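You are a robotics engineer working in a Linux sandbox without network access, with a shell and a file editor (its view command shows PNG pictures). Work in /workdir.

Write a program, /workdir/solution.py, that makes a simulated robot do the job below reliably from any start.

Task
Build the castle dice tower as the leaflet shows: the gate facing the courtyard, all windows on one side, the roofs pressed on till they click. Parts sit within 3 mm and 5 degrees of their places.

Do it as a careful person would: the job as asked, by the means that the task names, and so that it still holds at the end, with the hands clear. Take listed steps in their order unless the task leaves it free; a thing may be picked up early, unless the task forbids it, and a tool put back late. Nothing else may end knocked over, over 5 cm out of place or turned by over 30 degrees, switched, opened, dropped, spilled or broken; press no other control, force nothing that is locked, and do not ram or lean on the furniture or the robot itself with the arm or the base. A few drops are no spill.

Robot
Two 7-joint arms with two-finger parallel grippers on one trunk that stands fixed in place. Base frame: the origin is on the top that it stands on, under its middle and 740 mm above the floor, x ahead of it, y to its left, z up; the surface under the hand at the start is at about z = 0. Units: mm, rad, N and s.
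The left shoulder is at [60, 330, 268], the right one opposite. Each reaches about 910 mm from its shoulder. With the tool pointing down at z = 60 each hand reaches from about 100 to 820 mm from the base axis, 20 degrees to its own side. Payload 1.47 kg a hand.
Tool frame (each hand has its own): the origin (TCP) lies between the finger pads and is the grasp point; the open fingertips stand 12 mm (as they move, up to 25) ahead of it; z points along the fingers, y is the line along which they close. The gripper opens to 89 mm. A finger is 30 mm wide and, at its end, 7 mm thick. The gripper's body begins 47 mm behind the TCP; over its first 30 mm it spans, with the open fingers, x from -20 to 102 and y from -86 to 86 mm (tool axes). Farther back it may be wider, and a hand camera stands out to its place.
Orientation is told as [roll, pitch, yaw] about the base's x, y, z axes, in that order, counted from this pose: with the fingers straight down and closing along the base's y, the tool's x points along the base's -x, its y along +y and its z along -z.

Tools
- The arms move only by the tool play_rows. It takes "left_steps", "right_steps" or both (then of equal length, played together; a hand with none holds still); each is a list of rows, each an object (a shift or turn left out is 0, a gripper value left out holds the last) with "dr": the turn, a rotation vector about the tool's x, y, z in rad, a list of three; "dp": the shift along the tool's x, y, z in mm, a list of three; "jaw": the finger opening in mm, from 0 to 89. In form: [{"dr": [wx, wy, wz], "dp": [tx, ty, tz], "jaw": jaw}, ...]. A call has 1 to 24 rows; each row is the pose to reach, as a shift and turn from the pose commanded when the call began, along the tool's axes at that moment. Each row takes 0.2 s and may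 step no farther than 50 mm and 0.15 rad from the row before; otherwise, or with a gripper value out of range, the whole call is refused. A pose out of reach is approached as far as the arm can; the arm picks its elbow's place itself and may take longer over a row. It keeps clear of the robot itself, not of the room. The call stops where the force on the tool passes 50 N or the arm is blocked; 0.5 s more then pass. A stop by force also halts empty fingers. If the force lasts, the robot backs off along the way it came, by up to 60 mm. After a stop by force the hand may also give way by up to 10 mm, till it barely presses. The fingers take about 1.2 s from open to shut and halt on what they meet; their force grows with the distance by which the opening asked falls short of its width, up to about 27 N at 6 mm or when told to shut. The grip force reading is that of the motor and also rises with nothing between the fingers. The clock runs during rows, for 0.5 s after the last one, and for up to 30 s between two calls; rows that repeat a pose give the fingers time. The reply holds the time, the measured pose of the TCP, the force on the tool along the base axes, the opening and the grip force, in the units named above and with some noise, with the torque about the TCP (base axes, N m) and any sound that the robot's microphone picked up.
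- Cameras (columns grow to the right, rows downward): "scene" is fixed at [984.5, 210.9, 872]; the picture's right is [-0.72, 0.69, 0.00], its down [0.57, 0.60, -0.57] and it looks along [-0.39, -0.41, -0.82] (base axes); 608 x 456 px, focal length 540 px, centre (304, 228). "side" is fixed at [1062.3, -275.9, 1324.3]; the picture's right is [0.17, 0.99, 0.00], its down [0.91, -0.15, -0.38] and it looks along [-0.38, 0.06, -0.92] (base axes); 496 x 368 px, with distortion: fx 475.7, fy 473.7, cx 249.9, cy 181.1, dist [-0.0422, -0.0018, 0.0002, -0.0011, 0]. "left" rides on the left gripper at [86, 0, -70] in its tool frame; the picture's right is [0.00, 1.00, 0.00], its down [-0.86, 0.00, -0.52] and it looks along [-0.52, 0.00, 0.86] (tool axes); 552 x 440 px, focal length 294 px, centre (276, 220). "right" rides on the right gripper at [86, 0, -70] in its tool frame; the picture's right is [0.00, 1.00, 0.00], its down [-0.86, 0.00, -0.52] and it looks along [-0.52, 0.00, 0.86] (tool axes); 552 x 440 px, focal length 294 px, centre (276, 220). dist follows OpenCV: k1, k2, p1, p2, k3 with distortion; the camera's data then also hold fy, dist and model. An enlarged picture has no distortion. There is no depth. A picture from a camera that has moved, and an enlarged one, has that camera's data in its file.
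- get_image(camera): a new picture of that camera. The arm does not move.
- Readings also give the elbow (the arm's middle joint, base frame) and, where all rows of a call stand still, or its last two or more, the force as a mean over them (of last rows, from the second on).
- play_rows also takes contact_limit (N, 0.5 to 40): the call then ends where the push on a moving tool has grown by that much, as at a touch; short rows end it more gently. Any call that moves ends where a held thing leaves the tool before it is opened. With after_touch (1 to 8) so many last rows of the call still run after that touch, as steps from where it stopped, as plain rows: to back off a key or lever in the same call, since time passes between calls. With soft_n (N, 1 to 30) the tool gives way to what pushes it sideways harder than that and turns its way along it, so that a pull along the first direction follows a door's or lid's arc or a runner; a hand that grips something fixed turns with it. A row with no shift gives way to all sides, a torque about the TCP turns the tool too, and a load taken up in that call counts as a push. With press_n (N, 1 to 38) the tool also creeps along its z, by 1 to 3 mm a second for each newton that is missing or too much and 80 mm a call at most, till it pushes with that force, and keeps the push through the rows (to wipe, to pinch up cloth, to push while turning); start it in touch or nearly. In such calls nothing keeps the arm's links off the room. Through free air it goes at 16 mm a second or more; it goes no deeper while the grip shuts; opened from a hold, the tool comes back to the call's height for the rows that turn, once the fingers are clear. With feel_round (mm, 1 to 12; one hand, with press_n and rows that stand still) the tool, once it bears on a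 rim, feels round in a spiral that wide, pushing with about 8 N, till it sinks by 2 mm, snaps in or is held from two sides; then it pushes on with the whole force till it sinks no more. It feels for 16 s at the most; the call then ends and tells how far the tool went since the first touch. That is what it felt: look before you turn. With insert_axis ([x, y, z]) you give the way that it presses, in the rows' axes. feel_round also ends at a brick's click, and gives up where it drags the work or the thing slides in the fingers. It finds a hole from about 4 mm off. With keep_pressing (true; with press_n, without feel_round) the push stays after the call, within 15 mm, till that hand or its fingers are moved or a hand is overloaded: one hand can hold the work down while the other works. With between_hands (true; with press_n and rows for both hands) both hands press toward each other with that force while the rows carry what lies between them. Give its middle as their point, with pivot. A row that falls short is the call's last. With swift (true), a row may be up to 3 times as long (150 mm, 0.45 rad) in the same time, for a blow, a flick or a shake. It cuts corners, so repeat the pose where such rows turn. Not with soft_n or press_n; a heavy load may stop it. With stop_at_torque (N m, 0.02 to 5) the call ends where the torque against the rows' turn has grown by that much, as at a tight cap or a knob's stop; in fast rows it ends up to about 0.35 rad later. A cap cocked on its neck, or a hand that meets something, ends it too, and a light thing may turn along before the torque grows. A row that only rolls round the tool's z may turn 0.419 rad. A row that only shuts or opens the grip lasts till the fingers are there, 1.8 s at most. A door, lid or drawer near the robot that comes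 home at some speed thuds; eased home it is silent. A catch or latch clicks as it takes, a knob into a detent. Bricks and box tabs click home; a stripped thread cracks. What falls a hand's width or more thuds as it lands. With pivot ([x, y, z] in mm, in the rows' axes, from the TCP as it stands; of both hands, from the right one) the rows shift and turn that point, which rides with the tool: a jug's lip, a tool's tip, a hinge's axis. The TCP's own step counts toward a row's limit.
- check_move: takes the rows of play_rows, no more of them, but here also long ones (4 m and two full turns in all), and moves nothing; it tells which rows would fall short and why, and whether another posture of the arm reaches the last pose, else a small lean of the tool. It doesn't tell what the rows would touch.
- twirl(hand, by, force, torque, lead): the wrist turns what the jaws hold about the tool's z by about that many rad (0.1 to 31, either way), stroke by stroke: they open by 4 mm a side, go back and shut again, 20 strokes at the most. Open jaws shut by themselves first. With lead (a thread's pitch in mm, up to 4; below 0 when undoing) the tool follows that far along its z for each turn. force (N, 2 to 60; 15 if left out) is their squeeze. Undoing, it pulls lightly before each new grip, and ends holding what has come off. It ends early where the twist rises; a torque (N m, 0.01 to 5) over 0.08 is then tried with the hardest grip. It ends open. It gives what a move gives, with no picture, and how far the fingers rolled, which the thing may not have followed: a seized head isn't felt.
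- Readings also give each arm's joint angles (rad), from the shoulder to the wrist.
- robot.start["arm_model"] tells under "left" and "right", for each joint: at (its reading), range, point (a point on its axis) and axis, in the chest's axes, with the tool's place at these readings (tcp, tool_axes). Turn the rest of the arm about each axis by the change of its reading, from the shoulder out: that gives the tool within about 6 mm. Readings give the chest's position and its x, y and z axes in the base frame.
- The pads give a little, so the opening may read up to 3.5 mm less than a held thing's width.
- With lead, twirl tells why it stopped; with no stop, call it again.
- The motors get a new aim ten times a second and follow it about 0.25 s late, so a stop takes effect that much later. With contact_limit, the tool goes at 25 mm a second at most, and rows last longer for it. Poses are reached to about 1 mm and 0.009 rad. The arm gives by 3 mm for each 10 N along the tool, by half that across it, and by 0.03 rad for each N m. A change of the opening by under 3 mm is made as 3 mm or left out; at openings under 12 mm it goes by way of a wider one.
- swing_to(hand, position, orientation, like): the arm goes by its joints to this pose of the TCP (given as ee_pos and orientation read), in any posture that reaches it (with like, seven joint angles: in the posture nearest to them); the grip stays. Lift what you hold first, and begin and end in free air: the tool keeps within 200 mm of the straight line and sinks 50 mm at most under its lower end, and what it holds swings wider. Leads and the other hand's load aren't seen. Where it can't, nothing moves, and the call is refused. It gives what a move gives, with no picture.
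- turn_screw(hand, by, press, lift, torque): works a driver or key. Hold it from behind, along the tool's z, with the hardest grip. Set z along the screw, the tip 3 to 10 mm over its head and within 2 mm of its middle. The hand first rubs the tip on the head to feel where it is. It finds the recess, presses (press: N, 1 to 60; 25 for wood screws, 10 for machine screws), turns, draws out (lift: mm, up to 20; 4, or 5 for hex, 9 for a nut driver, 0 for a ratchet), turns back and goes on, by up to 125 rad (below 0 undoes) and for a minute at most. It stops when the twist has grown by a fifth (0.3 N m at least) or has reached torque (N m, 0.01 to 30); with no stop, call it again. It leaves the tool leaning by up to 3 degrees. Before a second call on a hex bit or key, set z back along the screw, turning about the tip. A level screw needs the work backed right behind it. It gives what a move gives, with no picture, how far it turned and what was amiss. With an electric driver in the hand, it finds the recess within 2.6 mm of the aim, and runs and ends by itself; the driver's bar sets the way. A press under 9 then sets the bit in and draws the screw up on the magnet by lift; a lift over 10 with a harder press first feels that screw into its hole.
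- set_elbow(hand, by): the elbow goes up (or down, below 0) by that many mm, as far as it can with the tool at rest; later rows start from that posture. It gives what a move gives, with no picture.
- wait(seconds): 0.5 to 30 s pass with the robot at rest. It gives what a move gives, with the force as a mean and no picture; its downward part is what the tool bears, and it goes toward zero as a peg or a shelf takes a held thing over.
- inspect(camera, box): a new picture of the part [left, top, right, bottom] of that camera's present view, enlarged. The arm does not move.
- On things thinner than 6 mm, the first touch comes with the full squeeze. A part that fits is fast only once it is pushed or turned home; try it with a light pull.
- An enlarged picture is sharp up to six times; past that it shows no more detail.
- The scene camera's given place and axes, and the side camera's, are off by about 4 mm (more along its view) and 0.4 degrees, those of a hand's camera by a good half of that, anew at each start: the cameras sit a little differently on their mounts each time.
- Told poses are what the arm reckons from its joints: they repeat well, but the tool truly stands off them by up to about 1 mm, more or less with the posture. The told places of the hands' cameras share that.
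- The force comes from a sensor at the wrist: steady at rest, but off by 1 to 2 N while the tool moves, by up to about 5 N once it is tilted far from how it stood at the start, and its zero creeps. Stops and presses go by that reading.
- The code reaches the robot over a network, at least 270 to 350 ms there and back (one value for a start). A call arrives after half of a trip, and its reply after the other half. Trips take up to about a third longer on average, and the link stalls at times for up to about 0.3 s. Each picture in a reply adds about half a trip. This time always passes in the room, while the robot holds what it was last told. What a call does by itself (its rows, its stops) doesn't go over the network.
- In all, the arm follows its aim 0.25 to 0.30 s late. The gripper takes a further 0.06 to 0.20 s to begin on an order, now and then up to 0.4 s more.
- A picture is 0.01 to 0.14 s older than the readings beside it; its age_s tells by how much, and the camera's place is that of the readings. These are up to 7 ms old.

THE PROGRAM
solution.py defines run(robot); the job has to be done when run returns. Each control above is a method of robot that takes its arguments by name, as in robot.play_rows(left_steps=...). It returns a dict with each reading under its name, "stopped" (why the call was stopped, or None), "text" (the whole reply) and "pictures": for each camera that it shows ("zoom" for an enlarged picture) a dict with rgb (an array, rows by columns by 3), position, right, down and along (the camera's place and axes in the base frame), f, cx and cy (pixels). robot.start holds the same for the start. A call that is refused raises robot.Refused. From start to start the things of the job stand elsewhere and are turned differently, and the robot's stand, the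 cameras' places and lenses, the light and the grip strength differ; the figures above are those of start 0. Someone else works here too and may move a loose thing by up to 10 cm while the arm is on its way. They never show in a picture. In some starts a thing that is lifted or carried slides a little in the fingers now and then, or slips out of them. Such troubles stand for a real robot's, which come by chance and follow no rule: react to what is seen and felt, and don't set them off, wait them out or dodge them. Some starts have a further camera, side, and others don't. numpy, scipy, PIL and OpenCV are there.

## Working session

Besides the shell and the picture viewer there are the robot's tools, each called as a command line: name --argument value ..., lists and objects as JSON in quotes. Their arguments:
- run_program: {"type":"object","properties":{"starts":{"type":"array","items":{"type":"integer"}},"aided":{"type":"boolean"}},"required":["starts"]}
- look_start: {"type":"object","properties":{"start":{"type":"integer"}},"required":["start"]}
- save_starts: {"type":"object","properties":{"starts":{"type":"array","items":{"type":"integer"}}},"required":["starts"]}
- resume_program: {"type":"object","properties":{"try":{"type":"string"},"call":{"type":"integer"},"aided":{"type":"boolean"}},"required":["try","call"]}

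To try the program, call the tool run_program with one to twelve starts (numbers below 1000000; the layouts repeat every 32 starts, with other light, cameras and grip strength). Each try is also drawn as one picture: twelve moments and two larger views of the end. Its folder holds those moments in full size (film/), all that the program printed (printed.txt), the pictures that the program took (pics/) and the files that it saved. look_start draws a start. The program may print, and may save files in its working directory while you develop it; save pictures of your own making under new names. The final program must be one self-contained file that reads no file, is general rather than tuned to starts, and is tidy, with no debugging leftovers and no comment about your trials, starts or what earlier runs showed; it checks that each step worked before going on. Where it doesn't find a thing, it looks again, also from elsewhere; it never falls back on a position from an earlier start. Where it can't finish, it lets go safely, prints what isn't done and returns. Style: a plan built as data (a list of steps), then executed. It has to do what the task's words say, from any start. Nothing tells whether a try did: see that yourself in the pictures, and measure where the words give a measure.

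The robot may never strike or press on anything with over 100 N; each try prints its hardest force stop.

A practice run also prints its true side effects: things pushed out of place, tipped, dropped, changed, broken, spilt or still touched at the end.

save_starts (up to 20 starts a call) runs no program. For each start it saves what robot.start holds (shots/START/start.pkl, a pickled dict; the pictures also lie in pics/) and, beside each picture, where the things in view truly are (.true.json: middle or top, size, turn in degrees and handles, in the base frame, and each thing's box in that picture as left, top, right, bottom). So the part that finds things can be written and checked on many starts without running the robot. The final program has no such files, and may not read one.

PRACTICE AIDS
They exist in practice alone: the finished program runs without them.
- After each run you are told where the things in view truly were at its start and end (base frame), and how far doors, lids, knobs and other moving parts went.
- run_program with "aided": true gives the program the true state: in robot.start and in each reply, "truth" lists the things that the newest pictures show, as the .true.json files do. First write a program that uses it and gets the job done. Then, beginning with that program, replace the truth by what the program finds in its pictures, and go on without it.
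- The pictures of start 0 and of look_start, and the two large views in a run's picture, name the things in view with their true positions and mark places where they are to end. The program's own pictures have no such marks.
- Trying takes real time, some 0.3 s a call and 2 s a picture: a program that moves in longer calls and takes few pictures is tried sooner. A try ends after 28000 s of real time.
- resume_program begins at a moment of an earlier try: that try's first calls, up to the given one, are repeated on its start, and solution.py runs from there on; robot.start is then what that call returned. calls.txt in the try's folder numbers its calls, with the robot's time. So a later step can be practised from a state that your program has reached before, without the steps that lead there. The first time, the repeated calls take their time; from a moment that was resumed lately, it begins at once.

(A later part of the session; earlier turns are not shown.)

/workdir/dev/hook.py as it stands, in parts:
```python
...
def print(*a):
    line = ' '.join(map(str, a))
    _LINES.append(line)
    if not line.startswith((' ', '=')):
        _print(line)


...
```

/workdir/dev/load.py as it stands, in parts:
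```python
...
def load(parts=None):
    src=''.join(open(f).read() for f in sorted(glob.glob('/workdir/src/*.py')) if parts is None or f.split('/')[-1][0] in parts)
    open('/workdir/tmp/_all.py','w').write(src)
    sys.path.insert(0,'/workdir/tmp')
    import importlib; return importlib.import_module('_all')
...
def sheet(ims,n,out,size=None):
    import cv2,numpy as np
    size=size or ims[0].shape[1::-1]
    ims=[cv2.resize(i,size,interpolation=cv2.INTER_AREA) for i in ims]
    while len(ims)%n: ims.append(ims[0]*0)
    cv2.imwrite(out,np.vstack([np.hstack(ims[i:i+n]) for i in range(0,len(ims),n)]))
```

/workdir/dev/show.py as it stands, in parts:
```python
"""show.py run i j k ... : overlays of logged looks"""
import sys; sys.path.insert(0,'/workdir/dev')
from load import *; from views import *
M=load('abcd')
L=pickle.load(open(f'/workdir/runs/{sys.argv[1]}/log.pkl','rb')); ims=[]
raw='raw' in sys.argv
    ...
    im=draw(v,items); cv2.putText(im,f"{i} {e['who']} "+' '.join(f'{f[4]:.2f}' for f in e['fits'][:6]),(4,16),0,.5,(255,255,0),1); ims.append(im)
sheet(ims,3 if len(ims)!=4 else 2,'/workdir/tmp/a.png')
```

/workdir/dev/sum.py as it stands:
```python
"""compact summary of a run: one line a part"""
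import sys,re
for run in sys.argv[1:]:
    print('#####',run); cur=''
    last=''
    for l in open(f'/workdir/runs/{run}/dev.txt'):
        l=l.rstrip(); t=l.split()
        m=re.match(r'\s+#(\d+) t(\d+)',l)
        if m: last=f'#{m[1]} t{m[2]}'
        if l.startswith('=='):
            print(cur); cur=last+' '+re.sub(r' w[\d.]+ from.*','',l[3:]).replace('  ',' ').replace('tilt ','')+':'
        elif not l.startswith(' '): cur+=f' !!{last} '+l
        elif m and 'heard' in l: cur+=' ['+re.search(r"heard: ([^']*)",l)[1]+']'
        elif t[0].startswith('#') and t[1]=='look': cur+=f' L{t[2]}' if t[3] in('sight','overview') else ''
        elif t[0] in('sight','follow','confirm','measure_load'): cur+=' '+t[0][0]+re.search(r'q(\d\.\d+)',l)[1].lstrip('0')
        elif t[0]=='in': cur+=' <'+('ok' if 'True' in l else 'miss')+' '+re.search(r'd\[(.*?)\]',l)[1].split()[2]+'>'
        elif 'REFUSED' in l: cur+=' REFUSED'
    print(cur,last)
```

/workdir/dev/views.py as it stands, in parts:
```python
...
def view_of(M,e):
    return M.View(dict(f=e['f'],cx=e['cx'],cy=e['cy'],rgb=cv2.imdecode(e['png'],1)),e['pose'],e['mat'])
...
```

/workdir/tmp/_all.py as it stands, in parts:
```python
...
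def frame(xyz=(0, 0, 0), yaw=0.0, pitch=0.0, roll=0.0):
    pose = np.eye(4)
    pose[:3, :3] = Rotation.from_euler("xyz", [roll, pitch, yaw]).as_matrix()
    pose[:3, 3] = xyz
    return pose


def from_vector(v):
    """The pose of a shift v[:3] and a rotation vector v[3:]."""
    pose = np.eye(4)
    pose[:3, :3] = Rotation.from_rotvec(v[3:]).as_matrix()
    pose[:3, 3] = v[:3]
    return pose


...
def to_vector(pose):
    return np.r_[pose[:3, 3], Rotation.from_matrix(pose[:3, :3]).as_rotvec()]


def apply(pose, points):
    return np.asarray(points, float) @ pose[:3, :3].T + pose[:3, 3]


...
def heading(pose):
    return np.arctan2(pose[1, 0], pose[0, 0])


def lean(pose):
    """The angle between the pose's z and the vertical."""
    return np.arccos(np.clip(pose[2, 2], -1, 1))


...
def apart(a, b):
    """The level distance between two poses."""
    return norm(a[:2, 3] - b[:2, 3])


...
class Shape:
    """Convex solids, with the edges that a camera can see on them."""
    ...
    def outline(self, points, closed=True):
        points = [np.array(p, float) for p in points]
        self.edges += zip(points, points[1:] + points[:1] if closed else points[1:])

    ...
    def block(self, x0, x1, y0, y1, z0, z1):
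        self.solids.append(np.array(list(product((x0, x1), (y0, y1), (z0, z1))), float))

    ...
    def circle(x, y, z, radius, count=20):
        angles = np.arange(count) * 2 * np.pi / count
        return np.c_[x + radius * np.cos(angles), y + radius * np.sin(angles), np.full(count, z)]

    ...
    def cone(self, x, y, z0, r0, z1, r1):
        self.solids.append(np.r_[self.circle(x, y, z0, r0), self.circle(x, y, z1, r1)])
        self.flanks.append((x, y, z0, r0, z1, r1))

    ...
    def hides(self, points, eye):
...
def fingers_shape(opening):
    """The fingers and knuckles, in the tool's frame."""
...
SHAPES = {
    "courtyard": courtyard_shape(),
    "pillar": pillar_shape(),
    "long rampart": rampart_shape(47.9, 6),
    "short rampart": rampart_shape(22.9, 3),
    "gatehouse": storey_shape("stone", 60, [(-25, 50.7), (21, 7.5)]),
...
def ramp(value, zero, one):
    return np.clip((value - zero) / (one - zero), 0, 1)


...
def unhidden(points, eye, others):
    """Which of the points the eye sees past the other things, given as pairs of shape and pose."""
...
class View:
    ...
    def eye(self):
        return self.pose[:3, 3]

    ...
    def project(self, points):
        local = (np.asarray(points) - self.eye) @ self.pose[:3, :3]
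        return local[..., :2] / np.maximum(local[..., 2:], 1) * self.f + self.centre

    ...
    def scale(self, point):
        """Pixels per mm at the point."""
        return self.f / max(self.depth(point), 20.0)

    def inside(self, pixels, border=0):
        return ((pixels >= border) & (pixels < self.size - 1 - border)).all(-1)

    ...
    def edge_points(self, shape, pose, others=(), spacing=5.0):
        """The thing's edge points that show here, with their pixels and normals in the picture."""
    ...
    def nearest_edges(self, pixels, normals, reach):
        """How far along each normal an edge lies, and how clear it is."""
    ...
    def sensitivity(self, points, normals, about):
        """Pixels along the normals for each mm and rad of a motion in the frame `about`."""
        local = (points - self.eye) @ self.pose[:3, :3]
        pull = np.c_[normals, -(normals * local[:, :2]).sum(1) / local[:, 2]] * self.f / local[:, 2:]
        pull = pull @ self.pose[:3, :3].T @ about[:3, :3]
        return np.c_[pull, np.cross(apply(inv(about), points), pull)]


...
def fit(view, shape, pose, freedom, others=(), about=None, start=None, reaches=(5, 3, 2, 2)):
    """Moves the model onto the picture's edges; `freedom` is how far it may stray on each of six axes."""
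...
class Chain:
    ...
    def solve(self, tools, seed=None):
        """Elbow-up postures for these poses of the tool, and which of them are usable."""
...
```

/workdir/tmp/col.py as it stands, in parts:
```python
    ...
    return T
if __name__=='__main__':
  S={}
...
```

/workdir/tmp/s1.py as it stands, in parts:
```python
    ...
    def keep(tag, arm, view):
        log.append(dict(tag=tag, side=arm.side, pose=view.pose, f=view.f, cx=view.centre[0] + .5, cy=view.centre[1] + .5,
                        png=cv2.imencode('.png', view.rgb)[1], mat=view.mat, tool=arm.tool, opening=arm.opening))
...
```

```bash
cd /workdir && python dev/sum.py 014_start0 014_start26 | cut -c1-330
```

```text
##### 014_start0
 L0 L2 L3
#12 t41 pillar left c0.0 0>0: L11 s.97 m.77 m.81 f1.00 <ok -6.26> f.99 c.79
#40 t98 pillar right c0.3 0>0: L14 s.92 m.61 m.62 f.98 <ok -6.66> f.98 c.80
#63 t142 short rampart left c0.4 0>0: L17 s.80 m.76 m.70 f.98 <miss 0.95> m.67 m.71 f.94 <ok -5.62> f.90 c.72
#99 t205 long rampart left c0.1 0>0: L21 s.82 m.72 m.73 f.99 <ok -5.66> f.94 c.74
#123 t248 long rampart left c0.9 15>15: L24 s.81 !!#132 t262 fetch long rampart: the left arm finds no clear way m.86 m.86
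#142 t279 long rampart left c0.9 15>15: L26 s.87 m.76 m.75 f.86 <ok -5.77> f.86 c.88
#160 t311 gatehouse right c0.3 0>0: L29 s1.00 m.89 f.98 <ok -6.47> f.94 c.97
#182 t352 beige storey right c0.0 0>0: L32 s.99 m.88 f.88 <ok -6.91> f.78 c.99
#201 t387 purple storey right c0.0 0>0: L35 s.99 m.95 f.95 <ok -6.73> f.84 c1.00
#223 t424 crown right c0.1 0>0: L38 s.00 !!#227 t429 fetch crown: the crown is not where it was L39
#231 t437 crown right c0.0 0>0: L40 s.90 m.76 m.76 f.97 <ok -6.23> f.58 c.88
#251 t478 roof right c3.4 42>75: L43 s.85
#256 t496 roof right c4.0 27>90: L44 s.76 REFUSED REFUSED REFUSED REFUSED m.81 m.70 f.50 m.79 m.79 f.58 <miss 2.34> m.77 m.77 f.55 <miss 2.4> m.77 m.77 f.58 <miss 2.16> m.78 m.78 f.48 <miss 2.15> m.77 m.77 f.55 <miss 2.24> m.78 m.78 f.57 <miss 2.23> m.76 m.76 f.55 <miss 2.2> m.77 m.77 f.55 <miss 2.35> !!#331 t611 fetch roof: the
#346 t638 roof right c4.2 27>90: L55 s.78 m.78 m.87 f.45 m.81 m.81 f.55 <miss 3.46> m.78 m.78 f.53 <miss 3.41> m.77 m.77 f.54 <miss 3.35> m.78 m.78 f.54 <miss 3.42> m.79 m.80 f.53 <miss 3.32> m.77 m.77 f.58 <miss 3.53> m.78 m.78 f.51 <miss 3.34> m.77 m.77 f.52 <miss 3.3> !!#418 t748 fetch roof: the roof does not go into its plac
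#427 t766 roof right c4.4 27>90: L66 s.79 m.77 m.83 f.51 m.64 m.73 f.51 <miss 2.81> m.75 m.75 f.54 <miss 2.87> m.74 m.75 f.48 <miss 2.95> m.77 m.77 f.52 <miss 2.65> m.76 m.76 f.39 L73 m.82 m.82 f.51 <miss 3.42> m.71 m.71 f.39 L76 m.82 m.83 f.53 <miss 2.99> m.77 m.77 f.48 <miss 2.76> m.75 m.75 f.47 <miss 2.97> !!#510 t903 fetch r
#519 t924 roof right c4.2 27>90: L81 s.77 m.80 m.88 f.45 L83 m.88 f.41 L85 m.90 f.43 L87 !!#559 t997 fetch roof: the crown does not show under the roof m.73 m.66
#568 t1016 roof right c4.3 27>90: L89 s.78 m.82 m.89 f.52 m.76 m.83 f.56 <miss 2.6> m.74 m.80 f.58 <miss 2.63> m.75 m.82 f.51 <miss 2.68> m.75 m.81 f.54 <miss 2.71> m.75 m.81 f.57 <miss 2.77> m.79 m.80 f.52 <miss 2.75> m.79 m.82 f.53 <miss 2.75> m.75 m.79 f.55 <miss 2.72> !!#631 t1114 fetch roof: the roof does not go into its pl
#642 t1135 roof right c4.0 27>90: L100 s.76 REFUSED REFUSED REFUSED REFUSED REFUSED REFUSED REFUSED m.59 m.76 f.54 m.71 m.71 f.46 <miss 2.92> m.70 m.70 f.55 <miss 2.99> m.69 m.69 f.54 <miss 2.88> m.71 m.71 f.55 <miss 2.73> m.72 m.72 f.54 <miss 2.91> m.67 m.67 f.52 <miss 2.67> m.69 m.69 f.55 <miss 2.7> m.70 m.71 f.51 <miss 2.71> 
#747 t1290 roof right c4.2 27>90: L111 s.77 m.77 m.89 f.54 m.80 m.80 f.56 <miss 3.71> m.77 m.77 f.51 <miss 3.73> m.77 m.77 f.57 <miss 3.78> m.78 m.78 f.54 <miss 3.55> m.76 m.77 f.54 <miss 3.74> m.80 m.80 f.55 <miss 3.76> m.78 m.78 f.52 <miss 3.78> m.76 m.76 f.54 <miss 3.5> !!#810 t1387 fetch roof: the roof does not go into its p
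#819 t1405 roof right c4.0 27>90: L122 s.78 REFUSED REFUSED REFUSED REFUSED REFUSED REFUSED REFUSED m.72 m.83 f.51 m.78 m.77 f.53 <miss 3.06> m.79 m.78 f.56 <miss 2.84> m.76 m.76 f.54 <miss 2.86> m.77 m.77 f.53 <miss 3.1> m.78 m.77 f.51 <miss 3.06> m.79 m.79 f.55 <miss 2.97> m.76 m.76 f.55 <miss 2.61> m.76 m.75 f.54 <miss 2.88> 
##### 014_start26
 L0 L2 L3
#12 t42 pillar right c0.3 0>0: L12 s.89 m.56 m.64 f1.00 <ok -6.79> f.99 c.85
#43 t106 pillar right c0.0 0>0: L15 s.93 m.52 m.54 f1.00 <ok -6.18> f.97 c.85
#65 t147 short rampart left c3.0 30>30: L18 s.77 m.59 m.67 f.90 <miss -2.51> m.54 m.74 f.80 <miss 6.46> m.74 m.72 f.76 <miss 5.68> m.73 m.71 f.67 <miss 3.39> m.66 m.75 f.86 <miss 3.63> m.88 f.36 !!#136 t258 fetch short rampart: the left arm finds no clear way m.77 m.74 L26
#148 t281 short rampart RELAY left c0.3 1>0: L27 s.56
#152 t289 short rampart RELAY left c0.0 0>0: L28 s.56 !!#155 t296 fetch short rampart: the short rampart is not where it was L29 L33 L37 L38 L42 L46 L50
#194 t366 short rampart RELAY left c0.0 0>0: L51 s.64 m.57 m.64
#212 t402 short rampart right c0.3 0>0: L53 s.65
#215 t410 short rampart right c0.0 0>0: L54 s.78 m.60 m.69 f.99 <miss 5.49> m.69 m.65 f.98 <miss 5.88> m.63 m.66 f.97 <miss 5.19> m.73 m.73 f.99 <miss 6.07> m.66 m.67 f.98 <miss 5.12> m.70 m.72 f.98 <miss 6.26> m.63 m.69 f.95 <miss 5.17> m.69 m.72 f.98 <miss 6.19> !!#298 t530 fetch short rampart: the short rampart does not go in
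#307 t545 short rampart right c0.0 0>0: L64 s.68 m.71 m.77 f1.00 <ok -4.97> f.95 c.64
#328 t582 long rampart right c0.3 8>7: L67 s.85 m.70 m.69 f1.00 <ok -5.56> f.99 c.83
#352 t626 long rampart left c0.7 7>7: L70 s.87 m.77 m.77 f.97 <ok -6.05> f.96 c.76
#375 t667 gatehouse right c0.7 0>0: L73 s1.00 m.96 f1.00 <ok -6.48> f.99 c.93
#399 t709 beige storey right c0.4 0>0: L76 s.93 m.89 f1.00 <ok -6.22> f.83 c.98
#421 t753 purple storey right c0.4 0>0: L79 s.99 m.84 m.85 f.98 <ok -6.63> f.94 c.99
#442 t790 crown right c0.1 0>0: L82 s.89 !!#451 t806 fetch crown: the fingers did not get hold of the crown L83
#453 t810 crown right c0.0 0>0: L84 s.90 m.77 m.78 f.99 <ok -6.11> f.75 c.89
#473 t847 roof right c3.7 27>90: L87 s.75 m.77 m.88 f.41 L89 m.86 m.86 f.43 L91 m.87 m.87 f.40 L93 !!#515 t927 fetch roof: the crown does not show under the roof m.80 m.80
#526 t947 roof right c3.8 27>90: L95 s.76 m.88 m.87 f.47 m.80 m.80 f.53 <miss 3.08> m.79 m.81 f.47 <miss 3.08> m.79 m.80 f.48 <miss 2.99> m.82 m.82 f.45 <miss 3.26> m.78 m.79 f.51 <miss 3.1> m.78 m.78 f.53 <miss 3.1> m.81 m.80 f.50 <miss 2.99> m.78 m.79 f.49 <miss 2.89> !!#590 t1048 fetch roof: the roof does not go into its plac
#602 t1070 roof right c3.9 27>90: L106 s.77 m.80 m.80 f.48 m.74 m.74 f.48 <miss 3.43> m.75 m.76 f.44 L110 m.79 m.79 f.42 L112 m.79 m.79 f.47 <miss 3.49> m.71 m.72 f.47 <miss 3.79> m.72 m.71 f.49 <miss 3.65> m.72 m.72 f.48 <miss 3.51> m.72 m.73 f.49 <miss 3.67> m.71 m.71 f.48 <miss 3.82> m.71 m.70 f.47 <miss 3.57> !!#688 t1204 fe
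#700 t1226 roof right c3.9 27>90: L121 s.74 m.79 m.82 f.39 L123 m.80 m.81 f.38 L125 m.80 m.84 f.43 L127 !!#740 t1299 fetch roof: the crown does not show under the roof m.83 m.85
#752 t1321 roof right c4.0 27>90: L129 s.72 m.74 m.76 f.35 L131 m.81 m.80 f.36 L133 m.82 m.78 f.33 L135 !!#792 t1392 fetch roof: the crown does not show under the roof m.66 m.68
#804 t1413 roof right c4.0 27>90: L137 s.81 m.86 m.88 f.40 L139 m.87 m.88 f.47 m.80 m.79 f.46 <miss 4.23> m.80 m.81 f.47 <miss 4.16> m.80 m.81 f.41 L144 m.89 f.43 L146 m.88 f.45 <miss 3.9> m.82 m.82 f.41 L149 m.84 m.88 f.40 L151 m.87 m.88 f.47 <miss 3.79> m.83 m.80 f.48 <miss 3.84> m.82 m.81 f.46 <miss 3.71> m.80 m.81 f.46 <miss
#958 t1655 roof right c4.1 26>90: L163 s.76 m.88 m.88 f.37 L165 m.87 m.88 f.41 L167 m.86 m.87 f.37 L169 !!#998 t1725 fetch roof: the crown does not show under the roof m.79 m.83
#1009 t1745 roof right c4.1 26>90: L171 s.75 m.71 m.65 f.45 L173 m.79 m.81 f.33 L175 m.89 f.39 L177 !!#1049 t1817 fetch roof: the crown does not show under the roof m.78 m.81 !!#1061 t1838 Stopped: gave up on the roof !!#1064 t1844 Not done: fetch roof, press roof, fetch red pennant, fetch yellow pennant #1064 t1844
```

```bash
cd /workdir && cat > dev/big.py <<'E'
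"""big.py run i [x0 y0 x1 y1] [raw]: one look enlarged, with overlays of the last fit of each kind"""
import sys; sys.path.insert(0,'/workdir/dev')
from load import *; from views import *
def big(M,v,items,box=None,k=3,gamma=.6):
    im=(255*(v.rgb[...,::-1]/255.)**gamma).astype('u1')
    x0,y0,x1,y1=box or (0,0,*v.size)
    im=cv2.resize(im[y0:y1,x0:x1],None,fx=k,fy=k,interpolation=cv2.INTER_CUBIC)
    for sh,p,oth,col in items:
        _,px,_=v.edge_points(sh,p,oth)
        for u in px: cv2.circle(im,tuple(np.round(((u-(x0,y0)+.5)*k-.5)*16).astype(int)),16,col,-1,cv2.LINE_AA,4)
    return im
if __name__=='__main__':
    M=load('abcd'); e=pickle.load(open(f'/workdir/runs/{sys.argv[1]}/log.pkl','rb'))[int(sys.argv[2])]
    box=[int(a) for a in sys.argv[3:] if a!='raw'] or None
    v=view_of(M,e); items={}
    for who,k,p0,p1,q in e['fits']:
        oth=[(M.SHAPES[kk],p) for kk,p,_,_ in e['things'] if not (kk==k and M.apart(p,p0)<15)]+[(M.fingers_shape(round(e['opening'])),e['tool'])]
        if k in M.SHAPES and 'raw' not in sys.argv: items[k]=(M.SHAPES[k],p1,oth,(0,255,0))
    cv2.imwrite('/workdir/tmp/a.png',big(M,v,items.values(),box,k=3 if box is None else max(2,1500//(box[2]-box[0]))))
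E
python dev/big.py 014_start0 46 0 0 552 340
```

```text
(no output)
```

View /workdir/tmp/a.png

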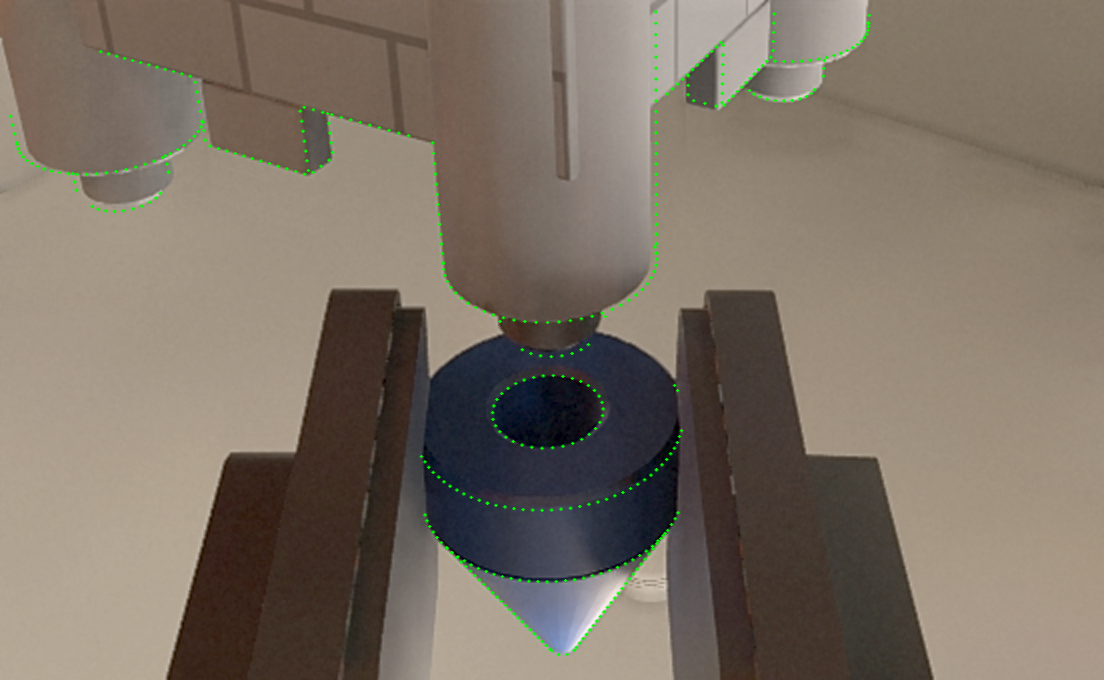

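```bash
cd /workdir && cat > dev/calib.py <<'E'
"""bundle fit of shape parameters, each view with its own pose"""
import sys; sys.path.insert(0,'/workdir/dev')
from load import *; from views import *; from big import big
M=load('abcd'); np.set_printoptions(precision=2,suppress=True,linewidth=200)
def lines(sh,eye):
    L=[np.array(e,float) for e in sh.edges]
    for x,y,z0,r0,z1,r1 in sh.flanks:
        dx,dy,dz=eye-(x,y,z0); c=np.clip((r0-dz*(r0-r1)/(z1-z0))/max(np.hypot(dx,dy),1e-6),-1,1)
        for a in np.arctan2(dy,dx)+np.array([1,-1])*np.arccos(c):
            L.append(np.array([(x+r*np.cos(a),y+r*np.sin(a),z) for r,z in ((r0,z0),(r1,z1))]))
    return np.array(L)
def others_of(e,k,p0):
    return [(M.SHAPES[kk],p) for kk,p,_,_ in e['things'] if not (kk==k and M.apart(p,p0)<15)]+[(M.fingers_shape(round(e['opening'])),e['tool'])]
def collect(runs,kind,whos,qmin=.4):
    out=[]
    for r in runs:
        for i,e in enumerate(pickle.load(open(f'/workdir/runs/{r}/log.pkl','rb'))):
            f=[f for f in e['fits'] if f[1]==kind and f[0] in whos]
            if f:
                f=max(f,key=lambda f:f[4])
                if f[4]>qmin: out.append(dict(run=r,i=i,who=f[0],e=e,view=view_of(M,e),pose=f[3].copy(),pose0=f[3],prior=f[2],others=others_of(e,kind,f[2])))
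    return out
def bundle(make,P,free,obs,freedom,iters=(4,3,2,2,2,2)):
    for reach in iters:
        sh=make(**P); alts=[make(**{**P,k:P[k]+.02}) for k in free]
        A=np.eye(len(free))*1.; b=np.zeros(len(free)); keep=[]
        for o in obs:
            v,pose=o['view'],o['pose']; eye=M.apply(M.inv(pose),v.eye); L=lines(sh,eye)
            n=np.maximum(1,np.round(M.norm(L[:,1]-L[:,0],axis=1)*v.scale(pose[:3,3])/5)).astype(int)
            w=np.repeat(np.arange(len(L)),n); al=np.concatenate([(np.arange(k)+.5)/k for k in n])[:,None]
            at=lambda L:L[w,0]*(1-al)+L[w,1]*al
            pts=at(L); W=M.apply(pose,pts); px=v.project(W)
            ok=~sh.hides(pts,eye)&v.inside(px,4)&M.unhidden(W,v.eye,o['others'])
            d=v.project(M.apply(pose,pts+.1*(L[w,1]-L[w,0])/M.norm(L[w,1]-L[w,0],axis=1,keepdims=True)))-px
            nn=d[:,::-1]*(1,-1)/np.maximum(M.norm(d,axis=1,keepdims=True),1e-9)
            if ok.sum()<20: keep.append(None); continue
            off,cl=v.nearest_edges(px[ok],nn[ok],reach)
            about=pose@M.frame(sh.middle)
            G=v.sensitivity(W[ok],nn[ok],about)
            J=np.array([((v.project(M.apply(pose,at(lines(a,eye))))-px)*nn).sum(1)[ok]/.02 for a in alts]).T.reshape(ok.sum(),len(free))
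            wt=cl/(1+(off/(.4*reach))**2); S=np.diag(1/np.square(freedom))
            m=M.to_vector(M.inv(o['pose0']@M.frame(sh.middle))@about)
            H=np.linalg.inv((G.T*wt)@G+S); B=(G.T*wt)@J; g=G.T@(wt*off)-S@m
            A+=(J.T*wt)@J-B.T@H@B; b+=J.T@(wt*off)-B.T@H@g; keep.append((H,B,g,about))
            o['q']=np.mean(cl*M.ramp(abs(off),1.3,.6)); o['n']=ok.sum()
        dp=np.linalg.solve(A,b)
        for k,x in zip(free,dp): P[k]+=x
        for o,k in zip(obs,keep):
            if k: H,B,g,about=k; o['pose']=about@M.from_vector(H@(g-B@dp))@M.inv(about)@o['pose']
        print({k:round(P[k],2) for k in free},round(np.mean([o.get('q',0) for o in obs]),3))
    return make(**P)
def ring(s,x,y,z,r,count):
    s.outline(s.circle(x,y,z,r/np.cos(np.pi/count)**.7,count))
E
cat > tmp/c1.py <<'E'
import sys; sys.path.insert(0,'/workdir/dev')
from calib import *
def roof(R,ch,chr,hz,H,tip,hole,hole2,hd,cr):
    s=M.Shape('blue',turns=0)
    s.cone(0,0,0,R-chr,ch,R); s.flanks.pop(); s.cone(0,0,ch,R,hz,R); s.cone(0,0,hz,cr,H,tip)
    for z,r,n in((0,R-chr,32),(ch,R,32),(hz,R,32),(H,tip,10),(0,hole,20)): ring(s,0,0,z,r,n)
    return s
obs=collect(['014_start0','014_start26'],'roof',['sight'])+collect(['014_start0','014_start26'],'roof',['measure_load'])[::8]
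print(len(obs))
P=dict(R=10.5,ch=.6,chr=.6,hz=7.6,H=26,tip=1.2,hole=4.6,hole2=4,hd=.6,cr=10.5)
sh=bundle(roof,P,['ch','chr','hz','H','tip','hole','cr'],obs,(5,5,5,.2,.2,.01),iters=(5,4,3,3,2,2,2,2))
for o in obs:
    print(o['run'],o['i'],o['who'],'%.2f'%o['q'],o['pose'][:3,3],'low %.2f'%M.apply(o['pose'],sh.corners)[:,2].min(),'lean %.1f'%(M.lean(o['pose'])/M.DEG),'in tool',(M.inv(o['e']['tool'])@o['pose'])[:3,3])
ims=[big(M,o['view'],[(sh,o['pose'],o['others'],(0,255,0))],[int(x) for x in np.r_[np.clip(o['view'].project(o['pose'][:3,:3]@sh.middle+o['pose'][:3,3]),130,o['view'].size-130)+np.array([[-130],[130]])].ravel()],k=2) for o in [obs[i] for i in(0,1,2,12,20,25)]]
sheet(ims,3,'/workdir/tmp/a.png')
E
OMP_NUM_THREADS=1 python tmp/c1.py
```

```text
34
{'ch': np.float64(0.45), 'chr': np.float64(0.48), 'hz': np.float64(7.83), 'H': np.float64(25.98), 'tip': np.float64(1.22), 'hole': np.float64(4.4), 'cr': np.float64(10.51)} 0.471
{'ch': np.float64(0.44), 'chr': np.float64(0.48), 'hz': np.float64(7.97), 'H': np.float64(26.11), 'tip': np.float64(1.22), 'hole': np.float64(4.34), 'cr': np.float64(10.48)} 0.711
{'ch': np.float64(0.46), 'chr': np.float64(0.48), 'hz': np.float64(8.04), 'H': np.float64(26.16), 'tip': np.float64(1.23), 'hole': np.float64(4.33), 'cr': np.float64(10.46)} 0.774
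{'ch': np.float64(0.47), 'chr': np.float64(0.48), 'hz': np.float64(8.06), 'H': np.float64(26.17), 'tip': np.float64(1.23), 'hole': np.float64(4.34), 'cr': np.float64(10.46)} 0.787
{'ch': np.float64(0.49), 'chr': np.float64(0.49), 'hz': np.float64(8.06), 'H': np.float64(26.16), 'tip': np.float64(1.22), 'hole': np.float64(4.37), 'cr': np.float64(10.47)} 0.796
{'ch': np.float64(0.5), 'chr': np.float64(0.49), 'hz': np.float64(8.07), 'H': np.float64(26.17), 'tip': np.float64(1.22), 'hole': np.float64(4.43), 'cr': np.float64(10.47)} 0.802
{'ch': np.float64(0.52), 'chr': np.float64(0.49), 'hz': np.float64(8.08), 'H': np.float64(26.16), 'tip': np.float64(1.22), 'hole': np.float64(4.51), 'cr': np.float64(10.46)} 0.808
{'ch': np.float64(0.54), 'chr': np.float64(0.49), 'hz': np.float64(8.09), 'H': np.float64(26.14), 'tip': np.float64(1.22), 'hole': np.float64(4.62), 'cr': np.float64(10.46)} 0.823
014_start0 43 sight 0.89 [505.5   58.81  15.07] low 2.06 lean 116.6 in tool [-34.98  -1.67  66.75]
014_start0 44 sight 0.87 [505.51  58.42  15.27] low 2.27 lean 116.5 in tool [-20.25   0.5   71.25]
014_start0 55 sight 0.88 [503.31  57.21  15.14] low 2.10 lean 117.2 in tool [-20.    -2.49  70.97]
014_start0 66 sight 0.88 [502.9   57.51  15.57] low 2.54 lean 117.2 in tool [-22.07  -1.14  70.85]
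014_start0 81 sight 0.88 [502.96  57.72  15.53] low 2.49 lean 117.2 in tool [-20.39  -0.72  71.6 ]
014_start0 89 sight 0.88 [502.87  58.56  15.47] low 2.43 lean 117.2 in tool [-19.66  -0.58  72.34]
014_start0 100 sight 0.87 [503.9   59.41  15.64] low 2.60 lean 117.2 in tool [-20.4    1.7   71.21]
014_start0 111 sight 0.88 [503.15  59.8   15.23] low 2.20 lean 117.1 in tool [-20.21  -0.78  72.77]
014_start0 122 sight 0.88 [502.66  60.33  15.42] low 2.37 lean 117.2 in tool [-19.75  -0.03  71.09]
014_start26 87 sight 0.86 [492.44 116.42  15.29] low 2.27 lean 116.7 in tool [-21.36  -4.79  73.07]
014_start26 95 sight 0.86 [492.66 117.63  14.84] low 1.83 lean 116.7 in tool [-20.36  -0.1   72.36]
014_start26 106 sight 0.85 [493.69 118.57  15.21] low 2.20 lean 116.6 in tool [-19.11   0.49  71.03]
014_start26 121 sight 0.85 [495.95 119.94  15.1 ] low 2.08 lean 116.7 in tool [-18.84   1.58  71.71]
014_start26 129 sight 0.84 [494.45 121.23  14.95] low 1.94 lean 116.7 in tool [-18.48  -1.46  71.46]
014_start26 137 sight 0.84 [497.51 123.13  15.24] low 2.22 lean 116.6 in tool [-18.67   3.2   71.96]
014_start26 163 sight 0.84 [496.94 123.38  15.  ] low 1.98 lean 116.7 in tool [-17.1   -1.07  71.52]
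014_start26 171 sight 0.83 [496.26 124.15  15.03] low 2.02 lean 116.6 in tool [-18.65  -0.96  71.4 ]
014_start0 45 measure_load 0.81 [ 520.17 -284.69  235.34] low 234.82 lean 3.0 in tool [ 5.69 -0.3  22.  ]
014_start0 53 measure_load 0.76 [ 520.99 -285.05  191.75] low 191.68 lean 0.4 in tool [ 5.63 -0.25 22.02]
014_start0 62 measure_load 0.73 [ 525.95 -238.44  190.2 ] low 190.06 lean 0.8 in tool [ 4.66  0.04 23.21]
014_start0 71 measure_load 0.71 [ 520.63 -284.74  191.43] low 191.32 lean 0.6 in tool [ 3.26 -0.   22.18]
014_start0 82 measure_load 0.82 [ 526.97 -240.59  235.91] low 235.86 lean 0.3 in tool [ 4.31  0.01 22.49]
014_start0 94 measure_load 0.74 [ 528.16 -239.85  192.52] low 192.48 lean 0.2 in tool [ 4.48  0.05 21.84]
014_start0 103 measure_load 0.69 [ 520.79 -285.03  191.06] low 191.03 lean 0.2 in tool [ 5.02  0.08 23.37]
014_start0 112 measure_load 0.82 [ 527.98 -241.38  235.14] low 235.05 lean 0.5 in tool [ 5.36  0.06 23.6 ]
014_start0 120 measure_load 0.74 [ 527.24 -238.23  190.63] low 190.45 lean 1.1 in tool [ 5.33  0.07 23.75]
014_start0 129 measure_load 0.71 [ 520.21 -285.44  191.14] low 191.11 lean 0.2 in tool [ 4.91 -0.04 22.74]
014_start26 96 measure_load 0.89 [ 519.22 -116.92  234.59] low 234.42 lean 1.0 in tool [ 4.96 -0.15 22.29]
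014_start26 104 measure_load 0.81 [ 519.4  -116.76  191.91] low 191.81 lean 0.6 in tool [ 4.96 -0.14 22.32]
014_start26 115 measure_load 0.72 [ 518.61 -115.11  189.83] low 189.74 lean 0.5 in tool [ 5.55 -0.36 21.68]
014_start26 126 measure_load 0.80 [ 518.22 -115.78  234.29] low 234.14 lean 0.8 in tool [ 4.11  0.11 21.57]
014_start26 141 measure_load 0.80 [ 516.01 -113.09  189.24] low 189.12 lean 0.7 in tool [ 4.33 -0.04 21.88]
014_start26 153 measure_load 0.80 [ 516.84 -113.64  189.99] low 189.87 lean 0.7 in tool [ 4.8  -0.03 22.01]
014_start26 166 measure_load 0.93 [ 518.48 -114.85  233.87] low 233.72 lean 0.9 in tool [ 5.29  0.09 22.27]
```

View /workdir/tmp/a.png

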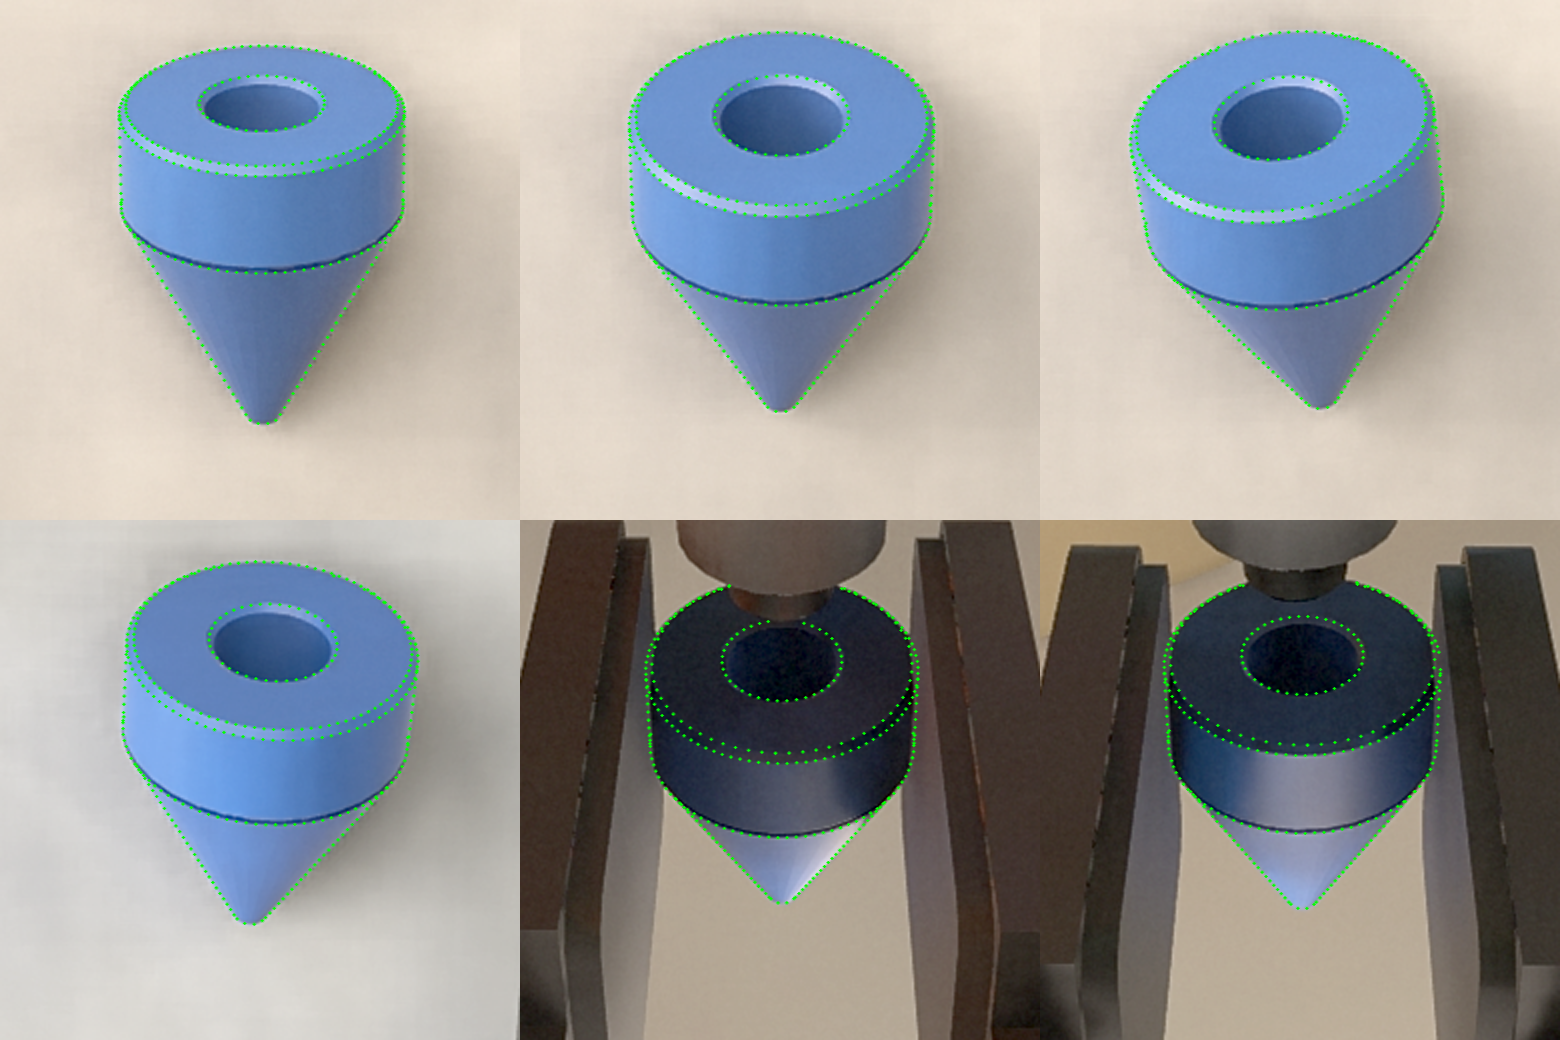

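```bash
cd /workdir && cat > tmp/c2.py <<'E'
import sys; sys.path.insert(0,'/workdir/dev')
from calib import *
from itertools import product
def crown(out,inn,wall,mer,mh,tr,tz,tch,pr,pz,pt,pr2,z0):
    s=M.Shape('stone',turns=4); w=M.Shape()
    w.block(-22,22,inn,out,z0,wall); w.box(-mh,mh,inn,out,wall,mer,rims=[mer])
    w.outline([(-16,out,z0),(16,out,z0)],closed=False)
    for y,side in product((inn,out),(-1,1)): w.outline([(mh*side,y,wall),(15*side,y,wall)],closed=False)
    for k in range(4):
        t=M.frame(yaw=k*np.pi/2); s.solids+=[M.apply(t,x) for x in w.solids]; s.edges+=[M.apply(t,e) for e in w.edges]
        x,y,_=M.apply(t,(22,22,0))
        s.cone(x,y,6,tr,tz,tr); s.cone(x,y,tz,pr,pz,pr)
        ring(s,x,y,tz,tr,32); ring(s,x,y,pz,pr,16); ring(s,x,y,pt,pr2,16)
    s.block(-24.5,24.5,-24.5,24.5,0,6)
    return s
R=['014_start0','014_start26']
obs=collect(R,'crown',['sight'])+collect(R,'crown',['confirm'])+collect(R,'crown',['measure_load'])+collect(R,'crown',['follow'],.3)[::5]
print(len(obs))
for o in obs: o['pose']=M.fit(o['view'],M.SHAPES['crown'],o['pose'],(5,5,5,.004,.004,.1),o['others'],reaches=(6,5,4,3,2)).pose
P=dict(out=28,inn=25.05,wall=21.7,mer=27.6,mh=5,tr=7.9,tz=33.4,tch=.5,pr=4,pz=39.3,pt=40,pr2=3.3,z0=6)
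sh=bundle(crown,P,['out','inn','wall','mer','mh','tr','tz','pr','pz','pt','pr2'],obs,(5,5,5,.01,.01,.1),iters=(5,4,3,3,2,2,2))
for o in obs:
    print(o['run'],o['i'],o['who'],'%.2f'%o['q'],o['n'],o['pose'][:3,3],'h%.1f'%(M.heading(o['pose'])/M.DEG),'lean %.1f'%(M.lean(o['pose'])/M.DEG),'tool',o['e']['tool'][:3,3])
ims=[big(M,o['view'],[(sh,o['pose'],o['others'],(0,255,0))],k=2) for o in [obs[i] for i in(1,4,9,13)]]
sheet(ims,2,'/workdir/tmp/a.png',(930,741))
E
OMP_NUM_THREADS=1 python tmp/c2.py | sed 's/np.float64//g'
```

```text
31
{'out': (27.91), 'inn': (25.1), 'wall': (21.88), 'mer': (27.83), 'mh': (4.93), 'tr': (7.81), 'tz': (33.57), 'pr': (4.0), 'pz': (39.2), 'pt': (39.94), 'pr2': (3.19)} 0.707
{'out': (27.89), 'inn': (25.1), 'wall': (21.92), 'mer': (27.89), 'mh': (4.92), 'tr': (7.8), 'tz': (33.61), 'pr': (4.01), 'pz': (39.13), 'pt': (39.95), 'pr2': (3.11)} 0.804
{'out': (27.88), 'inn': (25.09), 'wall': (21.95), 'mer': (27.92), 'mh': (4.92), 'tr': (7.79), 'tz': (33.63), 'pr': (4.01), 'pz': (39.1), 'pt': (39.99), 'pr2': (3.05)} 0.844
{'out': (27.88), 'inn': (25.09), 'wall': (21.96), 'mer': (27.93), 'mh': (4.92), 'tr': (7.79), 'tz': (33.64), 'pr': (4.01), 'pz': (39.07), 'pt': (40.01), 'pr2': (3.02)} 0.872
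{'out': (27.87), 'inn': (25.09), 'wall': (21.96), 'mer': (27.93), 'mh': (4.92), 'tr': (7.79), 'tz': (33.63), 'pr': (4.02), 'pz': (39.05), 'pt': (40.04), 'pr2': (3.01)} 0.898
{'out': (27.87), 'inn': (25.09), 'wall': (21.97), 'mer': (27.93), 'mh': (4.92), 'tr': (7.79), 'tz': (33.63), 'pr': (4.02), 'pz': (39.04), 'pt': (40.06), 'pr2': (3.02)} 0.906
{'out': (27.87), 'inn': (25.09), 'wall': (21.97), 'mer': (27.93), 'mh': (4.92), 'tr': (7.79), 'tz': (33.62), 'pr': (4.01), 'pz': (39.04), 'pt': (40.08), 'pr2': (3.02)} 0.907
014_start0 40 sight 0.92 695 [ 564.99 -549.2     3.52] h81.8 lean 0.1 tool [ 563.4 -548.7   89.4]
014_start26 82 sight 0.94 691 [ 492.92 -532.31    3.22] h93.9 lean 0.1 tool [ 493.1 -532.    89. ]
014_start26 84 sight 0.93 693 [ 568.07 -506.27    3.21] h86.5 lean 0.2 tool [ 568.2 -506.5   89.9]
014_start0 42 confirm 0.92 678 [ 546.33 -266.02  145.45] h171.1 lean 0.1 tool [ 545.9 -266.1  229.3]
014_start26 86 confirm 0.92 677 [ 543.17 -138.76  145.23] h-176.9 lean 0.1 tool [ 543.6 -138.8  229.4]
014_start0 41 measure_load 0.85 603 [ 545.85 -266.68  200.17] h171.2 lean 0.1 tool [ 545.8 -266.8  230.8]
014_start26 85 measure_load 0.86 603 [ 542.93 -139.51  200.46] h-176.8 lean 0.3 tool [ 542.8 -139.6  232. ]
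014_start0 45 follow 0.86 165 [ 546.55 -265.59  146.75] h171.9 lean 0.4 tool [ 506.  -301.5  241.1]
014_start0 50 follow 0.92 311 [ 547.35 -265.33  146.68] h171.2 lean 0.1 tool [ 507.6 -302.   198. ]
014_start0 57 follow 0.92 341 [ 546.95 -266.87  146.34] h170.5 lean 0.0 tool [ 512.8 -219.4  195.5]
014_start0 62 follow 0.92 356 [ 546.78 -266.93  146.45] h170.4 lean 0.0 tool [ 512.4 -219.8  195.6]
014_start0 69 follow 0.92 342 [ 547.23 -265.55  146.62] h170.6 lean 0.1 tool [ 502.4 -298.5  195.3]
014_start0 75 follow 0.91 332 [ 547.29 -265.46  146.77] h171.0 lean 0.1 tool [ 499.9 -299.5  194.9]
014_start0 84 follow 0.86 142 [ 547.22 -267.2   146.65] h171.0 lean 0.1 tool [ 511.8 -222.4  238.6]
014_start0 93 follow 0.92 344 [ 547.29 -266.92  146.5 ] h170.9 lean 0.0 tool [ 514.5 -222.8  196.8]
014_start0 98 follow 0.92 343 [ 547.37 -266.84  146.43] h170.9 lean 0.0 tool [ 515.3 -221.7  196.2]
014_start0 105 follow 0.91 331 [ 547.34 -265.41  146.42] h171.0 lean 0.1 tool [ 505.3 -304.4  197. ]
014_start0 112 follow 0.91 150 [ 547.22 -266.96  146.45] h170.9 lean 0.1 tool [ 514.2 -222.2  240.4]
014_start0 117 follow 0.92 358 [ 547.47 -266.86  146.53] h170.9 lean 0.0 tool [ 513.6 -219.4  197.3]
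014_start0 124 follow 0.91 352 [ 547.32 -265.2   146.7 ] h171.1 lean 0.1 tool [ 505.9 -301.9  196.3]
014_start0 129 follow 0.88 322 [ 547.51 -265.3   146.62] h171.1 lean 0.1 tool [ 505.9 -303.1  196.1]
014_start26 92 follow 0.90 160 [ 543.6  -139.48  146.61] h-177.0 lean 0.0 tool [ 502.3 -102.4  239.1]
014_start26 100 follow 0.91 324 [ 543.91 -139.37  146.43] h-177.0 lean 0.1 tool [ 502.4 -101.7  197.5]
014_start26 107 follow 0.90 151 [ 543.45 -138.77  146.42] h-177.9 lean 0.1 tool [ 501.8 -102.3  240. ]
014_start26 114 follow 0.92 330 [ 543.6  -138.67  146.38] h-177.9 lean 0.1 tool [ 502.8 -100.6  197.7]
014_start26 119 follow 0.92 331 [ 543.32 -138.59  146.45] h-178.0 lean 0.1 tool [ 501.9 -100.5  196.4]
014_start26 132 follow 0.90 176 [ 543.28 -138.75  146.4 ] h-178.0 lean 0.1 tool [ 502.3 -100.3  239.6]
014_start26 142 follow 0.91 336 [ 542.87 -138.73  146.49] h-178.0 lean 0.1 tool [ 502.4 -100.   194.5]
014_start26 150 follow 0.92 147 [ 543.15 -138.73  146.63] h-178.0 lean 0.1 tool [500.3 -99.5 238.3]
014_start26 156 follow 0.91 331 [ 543.27 -138.81  146.46] h-178.1 lean 0.1 tool [ 501.4 -100.1  195.4]
014_start26 168 follow 0.91 149 [ 543.1  -138.47  146.49] h-178.0 lean 0.1 tool [502.2 -99.5 239.2]
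```

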